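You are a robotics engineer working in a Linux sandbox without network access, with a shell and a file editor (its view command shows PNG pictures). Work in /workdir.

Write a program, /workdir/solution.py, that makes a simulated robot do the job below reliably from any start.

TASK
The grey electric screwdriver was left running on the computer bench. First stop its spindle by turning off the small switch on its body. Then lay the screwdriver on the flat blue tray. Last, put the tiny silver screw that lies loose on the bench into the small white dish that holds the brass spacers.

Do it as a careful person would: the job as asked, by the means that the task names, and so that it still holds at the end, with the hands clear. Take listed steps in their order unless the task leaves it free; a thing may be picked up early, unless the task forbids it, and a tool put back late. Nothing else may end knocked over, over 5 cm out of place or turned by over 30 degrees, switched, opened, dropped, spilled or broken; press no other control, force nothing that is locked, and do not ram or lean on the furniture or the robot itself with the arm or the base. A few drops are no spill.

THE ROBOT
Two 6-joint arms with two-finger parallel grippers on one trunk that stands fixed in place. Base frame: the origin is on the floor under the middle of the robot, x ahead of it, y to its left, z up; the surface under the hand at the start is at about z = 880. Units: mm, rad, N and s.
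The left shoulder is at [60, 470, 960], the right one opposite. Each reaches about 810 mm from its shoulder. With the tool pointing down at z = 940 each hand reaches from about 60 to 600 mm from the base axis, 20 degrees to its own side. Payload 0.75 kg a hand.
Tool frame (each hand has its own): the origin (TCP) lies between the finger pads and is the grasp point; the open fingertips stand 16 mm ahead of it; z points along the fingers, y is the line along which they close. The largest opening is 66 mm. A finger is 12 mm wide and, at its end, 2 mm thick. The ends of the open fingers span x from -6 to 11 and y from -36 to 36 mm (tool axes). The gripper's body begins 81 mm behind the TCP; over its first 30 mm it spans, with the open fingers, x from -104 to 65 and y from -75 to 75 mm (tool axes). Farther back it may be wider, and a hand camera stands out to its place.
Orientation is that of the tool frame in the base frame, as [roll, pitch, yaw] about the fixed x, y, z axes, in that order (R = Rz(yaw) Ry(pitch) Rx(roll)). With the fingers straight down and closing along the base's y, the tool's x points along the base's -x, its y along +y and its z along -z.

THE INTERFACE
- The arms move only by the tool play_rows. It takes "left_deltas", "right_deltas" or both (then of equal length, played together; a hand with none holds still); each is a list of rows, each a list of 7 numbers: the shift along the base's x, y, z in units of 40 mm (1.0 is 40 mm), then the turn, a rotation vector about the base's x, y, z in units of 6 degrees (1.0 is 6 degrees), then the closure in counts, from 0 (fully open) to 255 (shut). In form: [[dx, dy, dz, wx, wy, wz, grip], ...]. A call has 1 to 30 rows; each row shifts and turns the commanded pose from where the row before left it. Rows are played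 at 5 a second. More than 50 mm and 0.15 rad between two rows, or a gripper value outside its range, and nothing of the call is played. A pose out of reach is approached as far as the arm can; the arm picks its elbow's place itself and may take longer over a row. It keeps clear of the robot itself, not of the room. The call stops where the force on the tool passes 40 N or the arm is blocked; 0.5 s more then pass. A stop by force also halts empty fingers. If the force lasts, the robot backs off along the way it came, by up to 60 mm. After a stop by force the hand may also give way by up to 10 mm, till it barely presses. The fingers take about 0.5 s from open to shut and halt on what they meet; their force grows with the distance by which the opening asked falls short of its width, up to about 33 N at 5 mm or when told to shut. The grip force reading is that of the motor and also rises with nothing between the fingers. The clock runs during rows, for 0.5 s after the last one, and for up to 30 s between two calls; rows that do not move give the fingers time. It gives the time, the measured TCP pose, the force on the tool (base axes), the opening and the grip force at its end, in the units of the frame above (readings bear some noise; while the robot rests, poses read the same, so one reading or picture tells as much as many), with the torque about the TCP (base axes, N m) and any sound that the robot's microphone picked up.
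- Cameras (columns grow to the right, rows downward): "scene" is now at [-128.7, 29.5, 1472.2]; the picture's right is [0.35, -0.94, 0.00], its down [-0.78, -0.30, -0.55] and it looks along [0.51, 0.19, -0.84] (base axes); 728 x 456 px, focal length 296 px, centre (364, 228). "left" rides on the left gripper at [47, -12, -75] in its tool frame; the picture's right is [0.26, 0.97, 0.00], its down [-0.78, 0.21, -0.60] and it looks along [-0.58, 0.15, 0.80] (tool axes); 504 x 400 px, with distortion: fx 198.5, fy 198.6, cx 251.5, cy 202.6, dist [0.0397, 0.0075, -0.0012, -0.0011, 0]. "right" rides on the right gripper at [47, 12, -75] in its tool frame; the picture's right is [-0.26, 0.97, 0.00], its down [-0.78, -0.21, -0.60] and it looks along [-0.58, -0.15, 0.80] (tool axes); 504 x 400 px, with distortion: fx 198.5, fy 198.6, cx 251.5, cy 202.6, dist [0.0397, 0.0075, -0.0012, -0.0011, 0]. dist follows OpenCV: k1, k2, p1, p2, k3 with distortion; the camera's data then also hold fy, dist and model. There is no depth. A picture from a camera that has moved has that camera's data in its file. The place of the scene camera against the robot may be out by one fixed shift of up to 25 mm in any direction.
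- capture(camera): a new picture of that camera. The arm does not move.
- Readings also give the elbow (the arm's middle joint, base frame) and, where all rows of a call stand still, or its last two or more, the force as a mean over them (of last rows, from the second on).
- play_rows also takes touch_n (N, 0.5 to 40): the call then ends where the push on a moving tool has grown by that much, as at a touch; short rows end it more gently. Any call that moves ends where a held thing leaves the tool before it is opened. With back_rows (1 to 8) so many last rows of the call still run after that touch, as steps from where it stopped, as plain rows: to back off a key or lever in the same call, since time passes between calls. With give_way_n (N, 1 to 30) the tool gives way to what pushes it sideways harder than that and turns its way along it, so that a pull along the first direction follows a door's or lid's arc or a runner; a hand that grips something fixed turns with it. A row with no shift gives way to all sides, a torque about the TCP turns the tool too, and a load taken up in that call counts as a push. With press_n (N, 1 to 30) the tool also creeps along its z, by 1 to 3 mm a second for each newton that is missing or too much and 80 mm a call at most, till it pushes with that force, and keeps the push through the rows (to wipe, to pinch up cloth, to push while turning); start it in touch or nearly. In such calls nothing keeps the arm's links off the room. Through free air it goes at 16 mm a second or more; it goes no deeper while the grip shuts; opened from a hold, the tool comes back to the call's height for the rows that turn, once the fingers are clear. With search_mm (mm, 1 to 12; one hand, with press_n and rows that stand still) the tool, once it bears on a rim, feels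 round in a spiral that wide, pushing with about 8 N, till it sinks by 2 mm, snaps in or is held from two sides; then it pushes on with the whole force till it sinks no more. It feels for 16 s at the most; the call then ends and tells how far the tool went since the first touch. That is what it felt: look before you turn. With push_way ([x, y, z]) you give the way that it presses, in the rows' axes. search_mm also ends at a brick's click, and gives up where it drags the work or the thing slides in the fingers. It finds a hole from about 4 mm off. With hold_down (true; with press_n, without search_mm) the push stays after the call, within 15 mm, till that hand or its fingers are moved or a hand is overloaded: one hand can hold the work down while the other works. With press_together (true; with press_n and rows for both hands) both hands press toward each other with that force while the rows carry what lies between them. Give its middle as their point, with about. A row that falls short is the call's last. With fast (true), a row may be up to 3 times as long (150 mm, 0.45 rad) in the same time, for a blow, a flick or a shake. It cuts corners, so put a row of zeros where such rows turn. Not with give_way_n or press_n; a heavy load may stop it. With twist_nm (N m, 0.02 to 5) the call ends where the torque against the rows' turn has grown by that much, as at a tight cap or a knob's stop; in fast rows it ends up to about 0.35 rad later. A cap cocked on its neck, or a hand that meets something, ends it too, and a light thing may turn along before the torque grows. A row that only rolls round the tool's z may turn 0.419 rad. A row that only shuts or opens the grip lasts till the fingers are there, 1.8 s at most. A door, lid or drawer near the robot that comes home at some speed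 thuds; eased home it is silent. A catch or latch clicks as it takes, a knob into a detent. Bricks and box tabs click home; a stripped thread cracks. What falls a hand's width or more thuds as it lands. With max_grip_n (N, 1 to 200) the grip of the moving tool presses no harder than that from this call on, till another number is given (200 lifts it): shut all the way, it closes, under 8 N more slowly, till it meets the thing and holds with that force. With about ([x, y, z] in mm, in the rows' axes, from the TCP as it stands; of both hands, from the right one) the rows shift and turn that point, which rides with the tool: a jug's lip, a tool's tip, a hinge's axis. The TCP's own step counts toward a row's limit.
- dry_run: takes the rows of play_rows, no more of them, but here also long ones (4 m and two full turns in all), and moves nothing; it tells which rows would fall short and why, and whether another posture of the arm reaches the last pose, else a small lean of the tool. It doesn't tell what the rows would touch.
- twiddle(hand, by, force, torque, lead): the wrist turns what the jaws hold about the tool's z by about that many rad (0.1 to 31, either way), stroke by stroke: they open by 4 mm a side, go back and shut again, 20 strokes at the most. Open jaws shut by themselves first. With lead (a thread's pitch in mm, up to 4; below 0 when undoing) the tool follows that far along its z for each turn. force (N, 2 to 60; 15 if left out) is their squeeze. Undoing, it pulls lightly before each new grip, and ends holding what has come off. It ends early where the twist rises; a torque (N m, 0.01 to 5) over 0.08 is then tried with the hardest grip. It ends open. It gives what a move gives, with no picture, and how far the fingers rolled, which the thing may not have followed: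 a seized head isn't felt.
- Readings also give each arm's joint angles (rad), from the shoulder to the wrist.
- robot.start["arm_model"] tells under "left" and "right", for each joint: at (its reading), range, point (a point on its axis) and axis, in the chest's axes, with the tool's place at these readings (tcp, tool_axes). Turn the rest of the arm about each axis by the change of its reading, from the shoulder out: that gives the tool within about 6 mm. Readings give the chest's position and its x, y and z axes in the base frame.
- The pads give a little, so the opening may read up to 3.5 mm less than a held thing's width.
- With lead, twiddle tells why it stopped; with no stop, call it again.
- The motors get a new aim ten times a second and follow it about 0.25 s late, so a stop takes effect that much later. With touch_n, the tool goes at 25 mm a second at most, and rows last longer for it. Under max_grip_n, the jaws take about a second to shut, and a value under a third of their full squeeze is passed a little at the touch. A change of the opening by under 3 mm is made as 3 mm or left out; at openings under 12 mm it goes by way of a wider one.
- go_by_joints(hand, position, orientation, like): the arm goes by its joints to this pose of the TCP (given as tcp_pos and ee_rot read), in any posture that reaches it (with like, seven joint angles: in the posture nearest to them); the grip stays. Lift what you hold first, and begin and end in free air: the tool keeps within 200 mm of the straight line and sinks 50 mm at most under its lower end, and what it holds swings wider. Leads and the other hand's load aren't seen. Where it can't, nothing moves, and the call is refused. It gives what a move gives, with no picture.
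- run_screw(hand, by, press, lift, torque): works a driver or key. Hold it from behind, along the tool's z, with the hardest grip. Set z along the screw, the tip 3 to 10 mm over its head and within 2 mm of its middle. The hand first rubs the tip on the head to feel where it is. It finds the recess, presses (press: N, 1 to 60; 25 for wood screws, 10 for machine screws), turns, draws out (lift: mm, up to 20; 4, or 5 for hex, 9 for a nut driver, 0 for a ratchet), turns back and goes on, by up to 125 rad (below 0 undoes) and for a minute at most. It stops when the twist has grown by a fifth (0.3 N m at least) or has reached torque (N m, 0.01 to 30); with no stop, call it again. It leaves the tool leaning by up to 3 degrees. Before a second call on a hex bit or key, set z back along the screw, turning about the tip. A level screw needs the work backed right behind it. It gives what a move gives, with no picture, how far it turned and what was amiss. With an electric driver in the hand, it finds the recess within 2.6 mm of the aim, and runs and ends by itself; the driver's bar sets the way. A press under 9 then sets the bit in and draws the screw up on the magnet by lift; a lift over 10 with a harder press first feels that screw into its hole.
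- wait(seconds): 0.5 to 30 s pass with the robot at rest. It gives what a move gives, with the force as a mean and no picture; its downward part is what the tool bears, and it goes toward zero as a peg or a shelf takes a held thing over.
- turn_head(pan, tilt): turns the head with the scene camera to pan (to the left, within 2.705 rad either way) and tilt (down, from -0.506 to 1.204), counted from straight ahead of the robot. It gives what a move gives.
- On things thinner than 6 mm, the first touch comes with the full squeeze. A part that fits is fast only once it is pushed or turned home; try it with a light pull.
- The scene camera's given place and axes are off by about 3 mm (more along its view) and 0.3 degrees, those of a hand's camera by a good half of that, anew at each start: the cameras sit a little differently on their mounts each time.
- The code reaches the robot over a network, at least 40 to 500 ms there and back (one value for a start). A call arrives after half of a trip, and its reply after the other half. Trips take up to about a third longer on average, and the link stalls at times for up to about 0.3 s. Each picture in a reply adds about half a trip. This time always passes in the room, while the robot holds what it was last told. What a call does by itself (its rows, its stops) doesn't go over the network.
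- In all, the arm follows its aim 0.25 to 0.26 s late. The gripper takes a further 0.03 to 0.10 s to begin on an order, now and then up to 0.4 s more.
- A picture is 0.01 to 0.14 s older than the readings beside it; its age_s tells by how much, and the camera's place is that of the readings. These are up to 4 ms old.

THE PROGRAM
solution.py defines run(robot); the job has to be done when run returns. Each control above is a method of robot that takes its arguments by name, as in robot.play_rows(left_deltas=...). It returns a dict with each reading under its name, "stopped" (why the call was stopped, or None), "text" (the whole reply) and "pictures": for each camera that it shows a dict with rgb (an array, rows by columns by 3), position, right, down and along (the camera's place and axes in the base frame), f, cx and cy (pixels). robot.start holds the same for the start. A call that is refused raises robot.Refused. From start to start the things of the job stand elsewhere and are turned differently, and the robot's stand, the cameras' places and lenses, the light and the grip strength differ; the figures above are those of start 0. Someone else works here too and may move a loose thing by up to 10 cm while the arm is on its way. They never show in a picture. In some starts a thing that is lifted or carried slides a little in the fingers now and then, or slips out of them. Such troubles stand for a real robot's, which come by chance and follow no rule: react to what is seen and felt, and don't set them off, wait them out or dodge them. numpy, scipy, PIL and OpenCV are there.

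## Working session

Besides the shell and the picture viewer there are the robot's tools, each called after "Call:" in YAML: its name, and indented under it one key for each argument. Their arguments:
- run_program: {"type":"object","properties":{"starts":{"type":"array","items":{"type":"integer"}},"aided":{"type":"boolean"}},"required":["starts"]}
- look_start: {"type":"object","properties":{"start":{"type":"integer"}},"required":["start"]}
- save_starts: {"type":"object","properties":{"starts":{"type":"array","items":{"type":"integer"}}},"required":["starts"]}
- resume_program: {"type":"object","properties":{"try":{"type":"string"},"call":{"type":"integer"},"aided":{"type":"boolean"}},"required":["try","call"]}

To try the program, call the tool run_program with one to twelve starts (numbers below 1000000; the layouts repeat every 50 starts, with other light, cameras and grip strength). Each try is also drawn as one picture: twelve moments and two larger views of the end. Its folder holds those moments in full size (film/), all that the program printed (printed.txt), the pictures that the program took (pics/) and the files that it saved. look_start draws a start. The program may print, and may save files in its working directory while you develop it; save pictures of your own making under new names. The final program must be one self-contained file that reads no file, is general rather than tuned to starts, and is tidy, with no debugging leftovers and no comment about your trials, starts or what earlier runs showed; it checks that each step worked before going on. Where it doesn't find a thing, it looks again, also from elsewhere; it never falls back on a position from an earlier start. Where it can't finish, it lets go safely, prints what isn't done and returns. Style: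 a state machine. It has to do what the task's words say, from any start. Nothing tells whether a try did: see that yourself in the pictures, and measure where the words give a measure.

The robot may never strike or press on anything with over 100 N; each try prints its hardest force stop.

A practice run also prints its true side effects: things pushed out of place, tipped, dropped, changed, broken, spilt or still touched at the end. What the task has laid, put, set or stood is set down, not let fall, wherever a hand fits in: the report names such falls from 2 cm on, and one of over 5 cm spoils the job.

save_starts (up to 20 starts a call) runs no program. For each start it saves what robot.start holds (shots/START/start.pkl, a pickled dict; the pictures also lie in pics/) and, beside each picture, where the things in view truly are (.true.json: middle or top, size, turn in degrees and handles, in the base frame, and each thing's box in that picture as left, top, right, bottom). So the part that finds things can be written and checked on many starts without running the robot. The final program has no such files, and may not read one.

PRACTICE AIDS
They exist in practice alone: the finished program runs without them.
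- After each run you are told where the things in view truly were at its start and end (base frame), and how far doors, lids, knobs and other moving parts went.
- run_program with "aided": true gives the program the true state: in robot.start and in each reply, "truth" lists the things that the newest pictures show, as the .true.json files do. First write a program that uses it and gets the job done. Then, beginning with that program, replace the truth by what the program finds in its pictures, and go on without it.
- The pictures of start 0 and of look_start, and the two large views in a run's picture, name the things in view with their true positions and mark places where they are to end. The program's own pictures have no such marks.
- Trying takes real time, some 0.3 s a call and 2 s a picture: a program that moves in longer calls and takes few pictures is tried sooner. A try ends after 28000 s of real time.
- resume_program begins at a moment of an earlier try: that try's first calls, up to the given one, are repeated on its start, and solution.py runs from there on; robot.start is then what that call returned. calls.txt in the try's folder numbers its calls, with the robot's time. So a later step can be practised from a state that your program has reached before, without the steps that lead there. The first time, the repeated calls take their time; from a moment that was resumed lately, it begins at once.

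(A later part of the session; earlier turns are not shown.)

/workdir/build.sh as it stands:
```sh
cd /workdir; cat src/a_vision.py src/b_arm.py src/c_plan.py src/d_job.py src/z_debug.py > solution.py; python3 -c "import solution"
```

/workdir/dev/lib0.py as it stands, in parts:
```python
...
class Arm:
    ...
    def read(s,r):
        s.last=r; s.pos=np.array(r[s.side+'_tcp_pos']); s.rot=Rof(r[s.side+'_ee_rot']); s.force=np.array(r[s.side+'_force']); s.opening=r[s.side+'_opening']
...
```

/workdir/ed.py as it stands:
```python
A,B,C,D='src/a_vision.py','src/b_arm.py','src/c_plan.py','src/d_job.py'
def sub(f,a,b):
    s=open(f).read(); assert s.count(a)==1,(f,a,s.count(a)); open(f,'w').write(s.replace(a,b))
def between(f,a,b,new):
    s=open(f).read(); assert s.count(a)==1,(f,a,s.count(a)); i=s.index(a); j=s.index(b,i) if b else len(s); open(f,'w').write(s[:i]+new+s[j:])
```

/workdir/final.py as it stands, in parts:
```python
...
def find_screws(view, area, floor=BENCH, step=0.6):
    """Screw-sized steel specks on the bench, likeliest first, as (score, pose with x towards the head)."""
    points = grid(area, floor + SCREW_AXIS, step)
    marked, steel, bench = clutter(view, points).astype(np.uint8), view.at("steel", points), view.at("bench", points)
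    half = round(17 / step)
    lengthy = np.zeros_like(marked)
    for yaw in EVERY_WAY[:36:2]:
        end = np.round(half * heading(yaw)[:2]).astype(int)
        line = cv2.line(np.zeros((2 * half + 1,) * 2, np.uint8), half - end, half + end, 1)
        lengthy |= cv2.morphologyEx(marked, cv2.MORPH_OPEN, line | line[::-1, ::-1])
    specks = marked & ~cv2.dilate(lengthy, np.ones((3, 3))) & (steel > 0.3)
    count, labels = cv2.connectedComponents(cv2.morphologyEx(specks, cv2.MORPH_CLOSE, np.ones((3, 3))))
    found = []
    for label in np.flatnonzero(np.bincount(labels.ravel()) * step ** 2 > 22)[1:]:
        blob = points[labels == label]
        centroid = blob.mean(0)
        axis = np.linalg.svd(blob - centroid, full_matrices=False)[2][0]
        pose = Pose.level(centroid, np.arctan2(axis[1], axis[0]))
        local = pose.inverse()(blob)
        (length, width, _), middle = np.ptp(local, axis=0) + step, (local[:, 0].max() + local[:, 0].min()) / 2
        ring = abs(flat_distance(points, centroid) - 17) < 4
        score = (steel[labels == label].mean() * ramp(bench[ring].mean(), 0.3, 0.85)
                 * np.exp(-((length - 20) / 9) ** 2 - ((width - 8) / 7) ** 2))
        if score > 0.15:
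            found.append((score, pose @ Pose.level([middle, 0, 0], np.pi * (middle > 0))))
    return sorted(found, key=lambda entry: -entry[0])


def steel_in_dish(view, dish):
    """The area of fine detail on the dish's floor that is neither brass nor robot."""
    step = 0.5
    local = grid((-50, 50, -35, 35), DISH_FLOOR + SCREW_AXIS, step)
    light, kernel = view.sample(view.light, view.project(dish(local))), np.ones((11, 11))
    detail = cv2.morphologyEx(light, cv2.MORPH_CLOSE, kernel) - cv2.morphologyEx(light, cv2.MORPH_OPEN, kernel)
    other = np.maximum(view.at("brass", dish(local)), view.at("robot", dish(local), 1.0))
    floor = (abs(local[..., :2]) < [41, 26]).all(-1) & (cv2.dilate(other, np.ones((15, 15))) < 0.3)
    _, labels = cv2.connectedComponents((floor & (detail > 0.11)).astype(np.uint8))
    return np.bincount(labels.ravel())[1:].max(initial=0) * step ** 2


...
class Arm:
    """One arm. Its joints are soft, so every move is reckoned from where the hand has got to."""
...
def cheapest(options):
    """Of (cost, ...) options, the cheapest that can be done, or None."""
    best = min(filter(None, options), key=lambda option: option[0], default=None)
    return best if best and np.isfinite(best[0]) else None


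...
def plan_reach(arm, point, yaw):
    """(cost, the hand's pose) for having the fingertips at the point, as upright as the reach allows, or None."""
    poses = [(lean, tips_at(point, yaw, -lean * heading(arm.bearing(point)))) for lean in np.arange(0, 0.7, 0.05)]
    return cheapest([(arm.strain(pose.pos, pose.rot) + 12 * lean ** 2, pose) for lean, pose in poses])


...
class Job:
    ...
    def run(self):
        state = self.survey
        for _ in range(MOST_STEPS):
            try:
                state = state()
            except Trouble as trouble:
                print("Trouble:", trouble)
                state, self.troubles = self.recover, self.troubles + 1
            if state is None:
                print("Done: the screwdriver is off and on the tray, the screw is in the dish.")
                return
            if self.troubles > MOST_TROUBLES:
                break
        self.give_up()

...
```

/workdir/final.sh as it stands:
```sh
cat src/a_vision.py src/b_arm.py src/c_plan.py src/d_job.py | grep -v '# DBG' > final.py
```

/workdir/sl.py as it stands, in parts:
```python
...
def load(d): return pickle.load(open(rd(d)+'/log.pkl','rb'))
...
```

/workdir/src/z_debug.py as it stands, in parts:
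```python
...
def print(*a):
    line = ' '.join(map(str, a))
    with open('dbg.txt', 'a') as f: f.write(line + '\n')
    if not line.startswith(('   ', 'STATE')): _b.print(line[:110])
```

```bash
cd /workdir && cut -c1-160 runs/029_start62/dbg.txt | head -40; head -3 runs/029_start62/calls.txt; wc -l runs/029_start62/calls.txt; grep -n turn_head runs/029_start62/calls.txt; python3 - <<'E'
import pickle
s,C=pickle.load(open('runs/029_start62/calls.pkl','rb'))
for c in C:
    if 'survey' in c[2]: print(c[0],c[1],c[2],c[4]['clock'],c[4]['left_tcp_pos'],c[4]['right_tcp_pos'])
E
```

```text
MODE ('prop', 0.3)
STATE survey 229.7
STATE take_driver 231.1
   pick right 5.2 (-0.0, array([-0.4, -0. ])) 0.3
   identify -2.35 0.59+0.03 0.69+0.01 0.70+0.08 0.93+1.00 0.63+0.01 0.73+0.00 0.71+0.15 0.87+0.26 0.59+0.03 0.68+0.01 0.69+0.08 0.93+1.00 0.63+0.01 0.71+0.00 0.
   unmoved True 0.93
   fit [-2.2  0.2 -0.5] 2 0.91
   fit [-2.  -0.5  0.6] 3 0.91
   grip 25.5 [-19.4   0.8  12.3] [-15.1  -1.    0. ] 889
STATE go_on_with_driver 251.7
   held [ 1.8 -0.6  0.2] [-0.   5.1  1.2] 0.74 lean 0.00
STATE lay_driver 251.7
   lay 1.6 [ 480.6 -241.6  897. ] -12 0
   held [-5.8  0.9 -1.8] [ 0.  -1.8 -0.8] 0.74 lean 0.08
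   tray [ 9.6 -3.9  5.1] 0.76
   down 12.7/11 10.8/11 9.2/10 8.7/13 8.5/17 [0.3 0.7 8.6] 8.0
STATE survey 290.4
STATE seek_screw 294.8
   lookout [245. 240.] 0.32 [235.4  76.9]
   lookout [425. 240.] 0.59 [403.4  54.5]
STATE take_screw 303.8
   see 0.76 [-8.3  0.8] 1
   see 0.82 [-1.   1.1] 1
   gap 0.0 [4. 0. 0.] 24
   see 0.77 [-0.4  0.4] 3
   there 0.9243697478991597
   down -2.8/6 -6.1/5 -6.5/6 -7.5/8 -7.6/10 [ 0.3  0.1 -7.6] 4.8
   pinch 2.7 888.8
STATE place_screw 336.5
   dish [-2.9 -8.   0.5] 0.72
   drop -5.3 [-10.   4.  -3.]
   down 5.8/5 3.8/5 2.6/6 1.7/10 1.5/13 [ 0.4 -0.9  1.6] 4.2
STATE check_dish 359.2
   dish [-0.5 -7.3 -3.4] 0.72
   steel 133.0
STATE survey 363.2
Done: the screwdriver is off and on the tray, the screw is in the dish.
calls 152 pics 24 clock 368.6
1 2.4 s play_rows
2 4.8 s play_rows
3 6.1 s turn_head
381 runs/029_start62/calls.txt
3:3 6.1 s turn_head
71:71 71.9 s turn_head
103:103 104.6 s turn_head
196:196 197.7 s turn_head
230:230 231.1 s turn_head
295:295 294.8 s turn_head
380:380 368.6 s turn_head
1 turn_head ['survey', 'run', 'run'] 231.1 [283.2, 420.4, 1169.2] [281.4, -421.0, 1169.6]
64 play_rows ['move', 'park', 'survey'] 291.6 [283.1, 420.5, 1169.3] [419.4, -234.3, 991.4]
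65 play_rows ['move', 'park', 'survey'] 293.8 [283.1, 420.5, 1169.3] [283.9, -416.2, 1160.4]
66 turn_head ['survey', 'run', 'run'] 294.8 [283.1, 420.5, 1169.3] [283.2, -417.3, 1161.1]
149 play_rows ['move', 'park', 'survey'] 364.4 [287.0, -46.6, 996.9] [281.2, -418.0, 1165.6]
150 play_rows ['move', 'park', 'survey'] 367.6 [285.6, 417.2, 1172.9] [281.2, -418.0, 1165.7]
151 turn_head ['survey', 'run', 'run'] 368.6 [285.4, 418.8, 1173.4] [281.2, -418.0, 1165.7]
```

```bash
cd /workdir && sed -i "s/^MODES = .*/MODES = {(283, 420, 1169, 284, -416, 1160): ('back', -0.2)}/" src/z_debug.py && sh build.sh && grep -n '^MODES' solution.py
```

```text
1236:MODES = {(283, 420, 1169, 284, -416, 1160): ('back', -0.2)}
```

Call:
resume_program:
  try: "029_start62"
  call: 294

```text
start 62: the program ran to its end; ended at 575 s after 279 calls; force stops 0; side effects: none; picture: runs/032_start62/film.png
truly, at the start (base frame, mm): electric screwdriver switch middle [503.0, 78.0, 912.0], turned to 28.0 degrees (shut -28.0, open 28.0); electric screwdriver middle [501.0, 16.0, 893.0], turned -88.0 degrees; repair tray middle [488.0, -250.0, 887.0], turned 153.0 degrees; hex screw middle [355.0, 128.0, 884.0], turned -77.0 degrees; parts dish middle [285.0, -38.0, 887.0], turned -175.0 degrees; brass board spacer middle [276.0, -54.0, 887.0], turned -122.0 degrees; brass board spacer middle [254.0, -35.0, 887.0], turned -99.0 degrees; brass board spacer middle [314.0, -42.0, 887.0], turned -168.0 degrees; brass board spacer middle [290.0, -25.0, 887.0], turned -145.0 degrees; patch cable middle [380.0, 280.0, 883.0]; network plug middle [527.0, 220.0, 886.0], turned -90.0 degrees; cable lug middle [600.0, 170.0, 887.0], turned 90.0 degrees; crimping press lever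 middle [671.0, 30.0, 1087.0], turned to -0.0 degrees (shut 0.0, open 50.0); network plug middle [527.0, 340.0, 886.0], turned -90.0 degrees
truly, at the end (base frame, mm): electric screwdriver switch middle [455.0, -195.0, 900.0], turned to -28.0 degrees (shut -28.0, open 28.0); electric screwdriver middle [489.0, -251.0, 897.0], turned -42.0 degrees; repair tray middle [488.0, -250.0, 887.0], turned 153.0 degrees; hex screw middle [287.0, -41.0, 888.0], turned -145.0 degrees; parts dish middle [285.0, -37.0, 887.0], turned -175.0 degrees; hard disk middle [350.0, 580.0, 965.0], turned -90.0 degrees; hard disk middle [425.0, 580.0, 965.0], turned -90.0 degrees; laptop service hatch middle [440.0, -542.0, 912.0], turned to -0.0 degrees (shut 0.0, open 110.0); patch cable middle [380.0, 281.0, 883.0]; disk rack middle [388.0, 580.0, 911.0], turned -90.0 degrees; laptop base middle [448.0, -580.0, 895.0], turned -90.0 degrees; network plug middle [527.0, 340.0, 886.0], turned -90.0 degrees; network plug middle [526.0, 221.0, 886.0], turned -91.0 degrees
truly, parts that move: electric screwdriver switch turns from -28 (shut) to 28 (open) degrees: 28 at the start, -28 to 28 on the way, -28 at the end; crimping press lever turns from 0 (shut) to 50 (open) degrees: -0 at the start, -0 to -0 on the way, -0 at the end; laptop service hatch turns from 0 (shut) to 110 (open) degrees: -0 at the start, -0 to -0 on the way, -0 at the end; disk copier power switch turns from -28 (shut) to 28 (open) degrees: -28 at the start, -28 to -28 on the way, -28 at the end; cable tester power switch turns from -28 (shut) to 28 (open) degrees: -28 at the start, -28 to -28 on the way, -28 at the end; disk copier erase key slides from 0 (shut) to 3 (open) mm: -0 at the start, -0 to -0 on the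 way, -0 at the end; air duster switch turns from -28 (shut) to 28 (open) degrees: -28 at the start, -28 to -28 on the way, -28 at the end
MODE ('back', -0.2)
Trouble: the switch is not in sight
Trouble: the switch is not in sight
Trouble: the switch is not in sight
Trouble: the switch is not in sight
Done: the screwdriver is off and on the tray, the screw is in the dish.
calls 277 pics 51 clock 574.7
```

```bash
cd /workdir && cut -c1-180 runs/032_start62/dbg.txt
```

```text
MODE ('back', -0.2)
STATE survey 293.8
STATE take_driver 295.2
   pick right 0.0 (-0.0, array([ 0.3, -0. ])) 0.0
   identify 0.0 0.80+0.28 0.90+0.00 0.90+0.00 0.84+0.00 0.81+0.58 0.90+0.00 0.91+0.01 0.83+0.00 0.79+0.27 0.90+0.00 0.90+0.00 0.84+0.00 0.81+0.58 0.90+0.00 0.91+0.01 0.83+0.00 0.79
   unmoved False 0.52
   fit [-5.   2.2  6.8] 8 0.74
   fit [-0.8  0.4 -1. ] 10 0.74
   grip 25.5 [-19.9   0.8   6.5] [-14.7   0.7   0. ] 897
STATE go_on_with_driver 318.7
   held [-0.9  0.9 -0.3] [-0.  -1.3  0.4] 0.62 lean 0.00
STATE show_switch 318.7
   show 2.7 [ 276. -252.  933.] -75
   held [ 1.7 -0.9 -6.4] [-0.  -0.2  0.5] 0.7 lean -0.24
STATE flip_switch 334.2
   air 0.52 (array([ 4.3, -5. , -1.1]), array([ 0.8, -2.8, -0.2]))
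   air 0.49 None
Trouble: the switch is not in sight
STATE recover 340.5
STATE go_on_with_driver 345.8
   held [ 1.1  0.1 -0.7] [ 0.  -0.  -0.1] 0.76 lean -0.24
STATE show_switch 345.8
   show 0.6 [ 276. -252.  933.] -75
   held [ 1.5 -0.4 -0.9] [ 0.   0.5 -0.1] 0.74 lean -0.24
STATE flip_switch 352.7
   air 0.51 (array([ 0.8, -4.5,  2.5]), array([-0.6, -4.9,  0.1]))
   air 0.52 (array([ 1.3,  0.6, -0.2]), array([ 0.1,  2.4, -0.4]))
   air 0.46 None
Trouble: the switch is not in sight
STATE recover 359.4
STATE go_on_with_driver 364.7
   held [0.1 0.2 0.2] [0.  0.2 0.1] 0.74 lean -0.27
STATE show_switch 364.7
   show 0.6 [ 276. -252.  933.] -75
   held [ 0.1 -0.2 -0.4] [ 0.  -0.1 -0.1] 0.74 lean -0.26
STATE flip_switch 370.8
   air 0.45 None
Trouble: the switch is not in sight
STATE recover 372.2
STATE go_on_with_driver 377.3
   held [-0.4  0.1  0.3] [0.  0.1 0. ] 0.74 lean -0.26
STATE show_switch 377.3
   show 0.6 [ 276. -252.  933.] -75
   held [ 0.2 -0.1 -0. ] [ 0. -0.  0.] 0.75 lean -0.27
STATE flip_switch 383.4
   air 0.48 None
Trouble: the switch is not in sight
STATE recover 384.8
STATE go_on_with_driver 390.0
   held [-0.   0.1 -0.1] [ 0.  -0.2  0. ] 0.76 lean -0.27
STATE pass_driver 390.0
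   pass 2.0 [ 264. -252.  893.] 90 -0.0
   down 5.4/5 4.0/6 1.7/5 0.8/10 0.5/12 [-0.2  0.3  0.4] 1.9
STATE survey 412.3
STATE take_driver 418.1
   pick right 0.0 (-0.0, array([ 0.3, -0. ])) 0.0
   identify -1.5707963267948966 0.79+0.25 0.88+0.06 0.94+0.95 0.84+1.00 0.82+0.54 0.88+0.34 0.89+0.19 0.81+0.34 0.00+0.31 0.00+0.68 0.00+0.64 0.00+0.35 0.00+0.00 0.00+0.42 0.00+0.5
   unmoved True 0.71
   fit [-4.   1.8 -3.2] 0 0.78
   fit [-1.1  0.6  2.6] 2 0.86
   grip 25.5 [-20.2   0.7   7.1] [-3.9 -9.8  0. ] 882
STATE go_on_with_driver 436.5
   held [ 0.6 -1.5 -0.3] [-0.  -1.1  0.5] 0.83 lean -0.12
STATE show_switch 436.5
   show 1.7 [ 276.  -220.   972.3] -75
   held [-1.5  2.2 -3. ] [ 0.   0.2 -0.3] 0.81 lean -0.07
STATE flip_switch 449.8
   air 0.62 (array([ 8.8, -2.3,  0.9]), array([-2.2,  0.9, -0.3]))
   air 0.57 (array([-0. , -0.2,  0.2]), array([-1.5,  0.6, -0.3]))
   air 0.68 (array([-0.1,  0.6, -0.2]), array([-0.3, -0.6,  0.1]))
   leans [-0.3400000035762787, -0.4099999964237213, -0.4300000071525574]
   sweep -0,-1/-6 25.5
   held [0.7 0.  0.1] [ 0.   0.4 -0.1] 0.82 lean -0.13
STATE go_on_with_driver 469.1
   held [ 0.2 -0.1 -0.1] [-0.   0.1  0. ] 0.86 lean -0.09
STATE lay_driver 469.1
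   lay 0.1 [ 491.2 -250.4  897. ] -42 0
   held [ 1.  -0.3  0.2] [ 0.   1.8 -0.4] 0.84 lean -0.16
   tray [-2.7 -1.1 -0.5] 0.68
   down 4.3/4 2.5/4 2.2/8 2.2/9 2.2/12 [-0.2  0.1  2.3] -3.1
STATE survey 498.1
STATE seek_screw 502.7
   lookout [425. 240.] 0.64 [404.9  48. ]
STATE take_screw 511.6
   see 0.72 [-8.7  6.1] 2
   see 0.77 [-0.1 -0.2] -1
   gap 0.0 [4. 0. 0.] 24
   see 0.63 [0.1 0. ] 3
   there 0.957983193277311
   down 2.6/5 1.7/4 -0.1/5 -0.5/9 -0.6/15 [ 0.3 -0.  -0.5] 3.6
   pinch 6.5 882.1
STATE place_screw 542.8
   dish [-13.2  -0.3  -1. ] 0.75
   drop -5.7 [ 8. -6. -3.]
   down 5.0/4 2.3/4 1.8/5 1.7/8 1.7/10 [ 0.6 -0.4  1.8] 1.2
STATE check_dish 566.1
   dish [-12.1   0.1  -1.2] 0.82
   steel 101.25
STATE survey 569.2
Done: the screwdriver is off and on the tray, the screw is in the dish.
calls 277 pics 51 clock 574.7
```

```bash
cd /workdir && sed -i 's/^MODES = .*/MODES = {}/' src/z_debug.py && cp -r src src_032 && python3 - <<'E'
from ed import *
sub(D,'''                state = state()
            except Trouble as trouble:''','''                state = state()
            except (Trouble, ValueError, cv2.error) as trouble:     # the last two: a picture with nothing to fit''')
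E
sh final.sh && wc -l final.py && python3 -c "import final" && awk 'length>120{print FILENAME": "FNR": "length}' final.py; grep -n -E "TD\b|MODE|TIPS|DBG|fit\.info|pickle|open\(|truth|start[0-9 ]" final.py; grep -n "print(" final.py; python3 -m pyflakes final.py 2>&1 | head; python3 - <<'E'
import ast,re,collections
src=open('/workdir/final.py').read(); t=ast.parse(src)
names=collections.Counter(re.findall(r'[A-Za-z_]\w*',src))
defs=set()
for n in ast.walk(t):
    if isinstance(n,(ast.FunctionDef,ast.ClassDef)): defs.add(n.name)
    if isinstance(n,ast.Name) and isinstance(n.ctx,ast.Store): defs.add(n.id)
    if isinstance(n,ast.Attribute) and isinstance(n.ctx,ast.Store): defs.add(n.attr)
print('used once:',[d for d in defs if names[d]<2])
# locals stored but never loaded
for f in ast.walk(t):
    if isinstance(f,ast.FunctionDef):
        st={n.id for n in ast.walk(f) if isinstance(n,ast.Name) and isinstance(n.ctx,ast.Store)}
        ld={n.id for n in ast.walk(f) if isinstance(n,ast.Name) and isinstance(n.ctx,ast.Load)}
        args={a.arg for a in f.args.args}-{'self','cls'}
        if (st|args)-ld-{'_'}: print(f.name,(st|args)-ld-{'_'})
import final, numpy as np
class R: pass
for side,o in (('left',1),('right',-1)):
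    pass
arms=[]
for side,o in (('left',1),('right',-1)):
    a=final.Arm.__new__(final.Arm); a.side=side; a.shoulder=np.array([60,470*o,960.]); a.square_yaw=-0.26*o; arms.append(a)
print([bool(final.cheapest([p and (*p,a) for a in arms for p in [final.plan_reach(a,s+st,a.square_yaw)]])) for s in final.LOOKOUTS for st in (0,np.array([30,-60,0]))])
E
```

```text
1171 final.py
547:            start = self.pose.pos
1073:        start = self.screw.pos if self.screw else LOOKOUTS[0]
794:                print("Trouble:", trouble)
797:                print("Done: the screwdriver is off and on the tray, the screw is in the dish.")
888:            print("Trouble:", trouble)
891:        print("Not done:", ", ".join(step for step, done in steps.items() if not done))
python3.13: No module named pyflakes
used once: ['__matmul__', '__call__']
find_screws {'count'}
[True, True, True, True, True, True, True, True, True, True, True, True, True, True, True, True, True, True, True, True, True, True, True, True, True, True, True, True, True, True]
```

```bash
cd /workdir && python3 - <<'E'
from ed import *
sub(A,"    count, labels = cv2.connectedComponents(","    _, labels = cv2.connectedComponents(")
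E
sh final.sh && cp final.py solution.py && python3 -c "import solution" && md5sum solution.py && sed -n 752,830p solution.py
```

```text
8839842cad86d7cc6256e9e96af7b32d  solution.py
            least = View.sample(room, cells[..., ::-1]).min(1) - flat_distance(spots, [0, 0]) / 20
            options.append((abs(twist) - least.max(), Pose(spots[least.argmax()], rot) @ Pose(-TIP)))
    return cheapest(options)


# ---------------------------------------------------------------- the job

HEAD_POSES = ((0.15, 0.87), (0.5, 0.95), (-0.3, 0.9), (0.15, 0.65))
ON_BENCH = (10, 10, 8, 1e-3, 1e-3, 0.1)         # how far off a first guess at a thing that lies flat may be
MOST_STEPS, MOST_TROUBLES, MOST_FLIPS = 150, 20, 4


def need(found, complaint):
    if not found:
        raise Trouble(complaint)
    return found


class Job:
    """A state machine: each state does one step, checks it, and returns the next state."""

    def __init__(self, robot):
        self.rig = Rig(robot)
        self.arms = [Arm(self.rig, side) for side in ("left", "right")]
        self.scene_shift = np.zeros(3)      # puts the scene camera right, as the hands have found it
        self.floor = BENCH                  # the bench top, as the hands have found it
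        self.driver = self.tray = self.dish = self.screw = self.free = None
        self.holder = None                  # the arm that holds something
        self.grip = None                    # that hand's pose on the screwdriver
        self.can_switch = False             # whether that grip leaves the toggle free
        self.side = 0.0                     # how far the screwdriver has rolled over
        self.pointing = np.zeros(3)         # which way its bit pointed when a hand last saw it
        self.failed_picks, self.flips, self.push_height = [], 0, 0.0
        self.troubles, self.searches, self.tried_places = 0, 0, []
        self.set_down = self.laid = self.screw_taken = self.screw_in = False

    def run(self):
        state = self.survey
        for _ in range(MOST_STEPS):
            try:
                state = state()
            except (Trouble, ValueError, cv2.error) as trouble:     # the last two: a picture with nothing to fit
                print("Trouble:", trouble)
                state, self.troubles = self.recover, self.troubles + 1
            if state is None:
                print("Done: the screwdriver is off and on the tray, the screw is in the dish.")
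                return
            if self.troubles > MOST_TROUBLES:
                break
        self.give_up()

    @property
    def switched_off(self):
        return self.rig.switched_off

    def other(self, arm):
        return self.arms[arm is self.arms[0]]

    def still_holding(self):
        return self.holder and (20 < self.holder.opening < 33 if self.grip else 1.2 < self.holder.opening < 9)

    def note_empty_hands(self):
        if self.grip:
            self.pointing = self.held.rot[:, 0]
        self.holder = self.grip = None

    def locate(self, view, thing, last=None):
        """A thing's pose on the bench by the scene camera, or None. The last pose helps where it is partly hidden."""
        rough = search(view, thing)
        agreement, fine = max((match(view, thing, guess, ON_BENCH, 10 * (guess is last))
                               for guess in (last, rough) if guess), key=lambda entry: entry[0], default=(0, None))
        if agreement < 0.6:
            return last or rough
        ray = fine.pos - view.camera.pos
        return fine.shifted(ray * (BENCH + thing.height / 2 - fine.pos[2]) / ray[2])

    def locate_driver(self, view):
        """The screwdriver's pose, or None. Where its switch is not on top, its bare body gives the better outline."""
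        things = ((driver_model(off=self.switched_off), 0.0), (BARE_BODY, 0.2))
```

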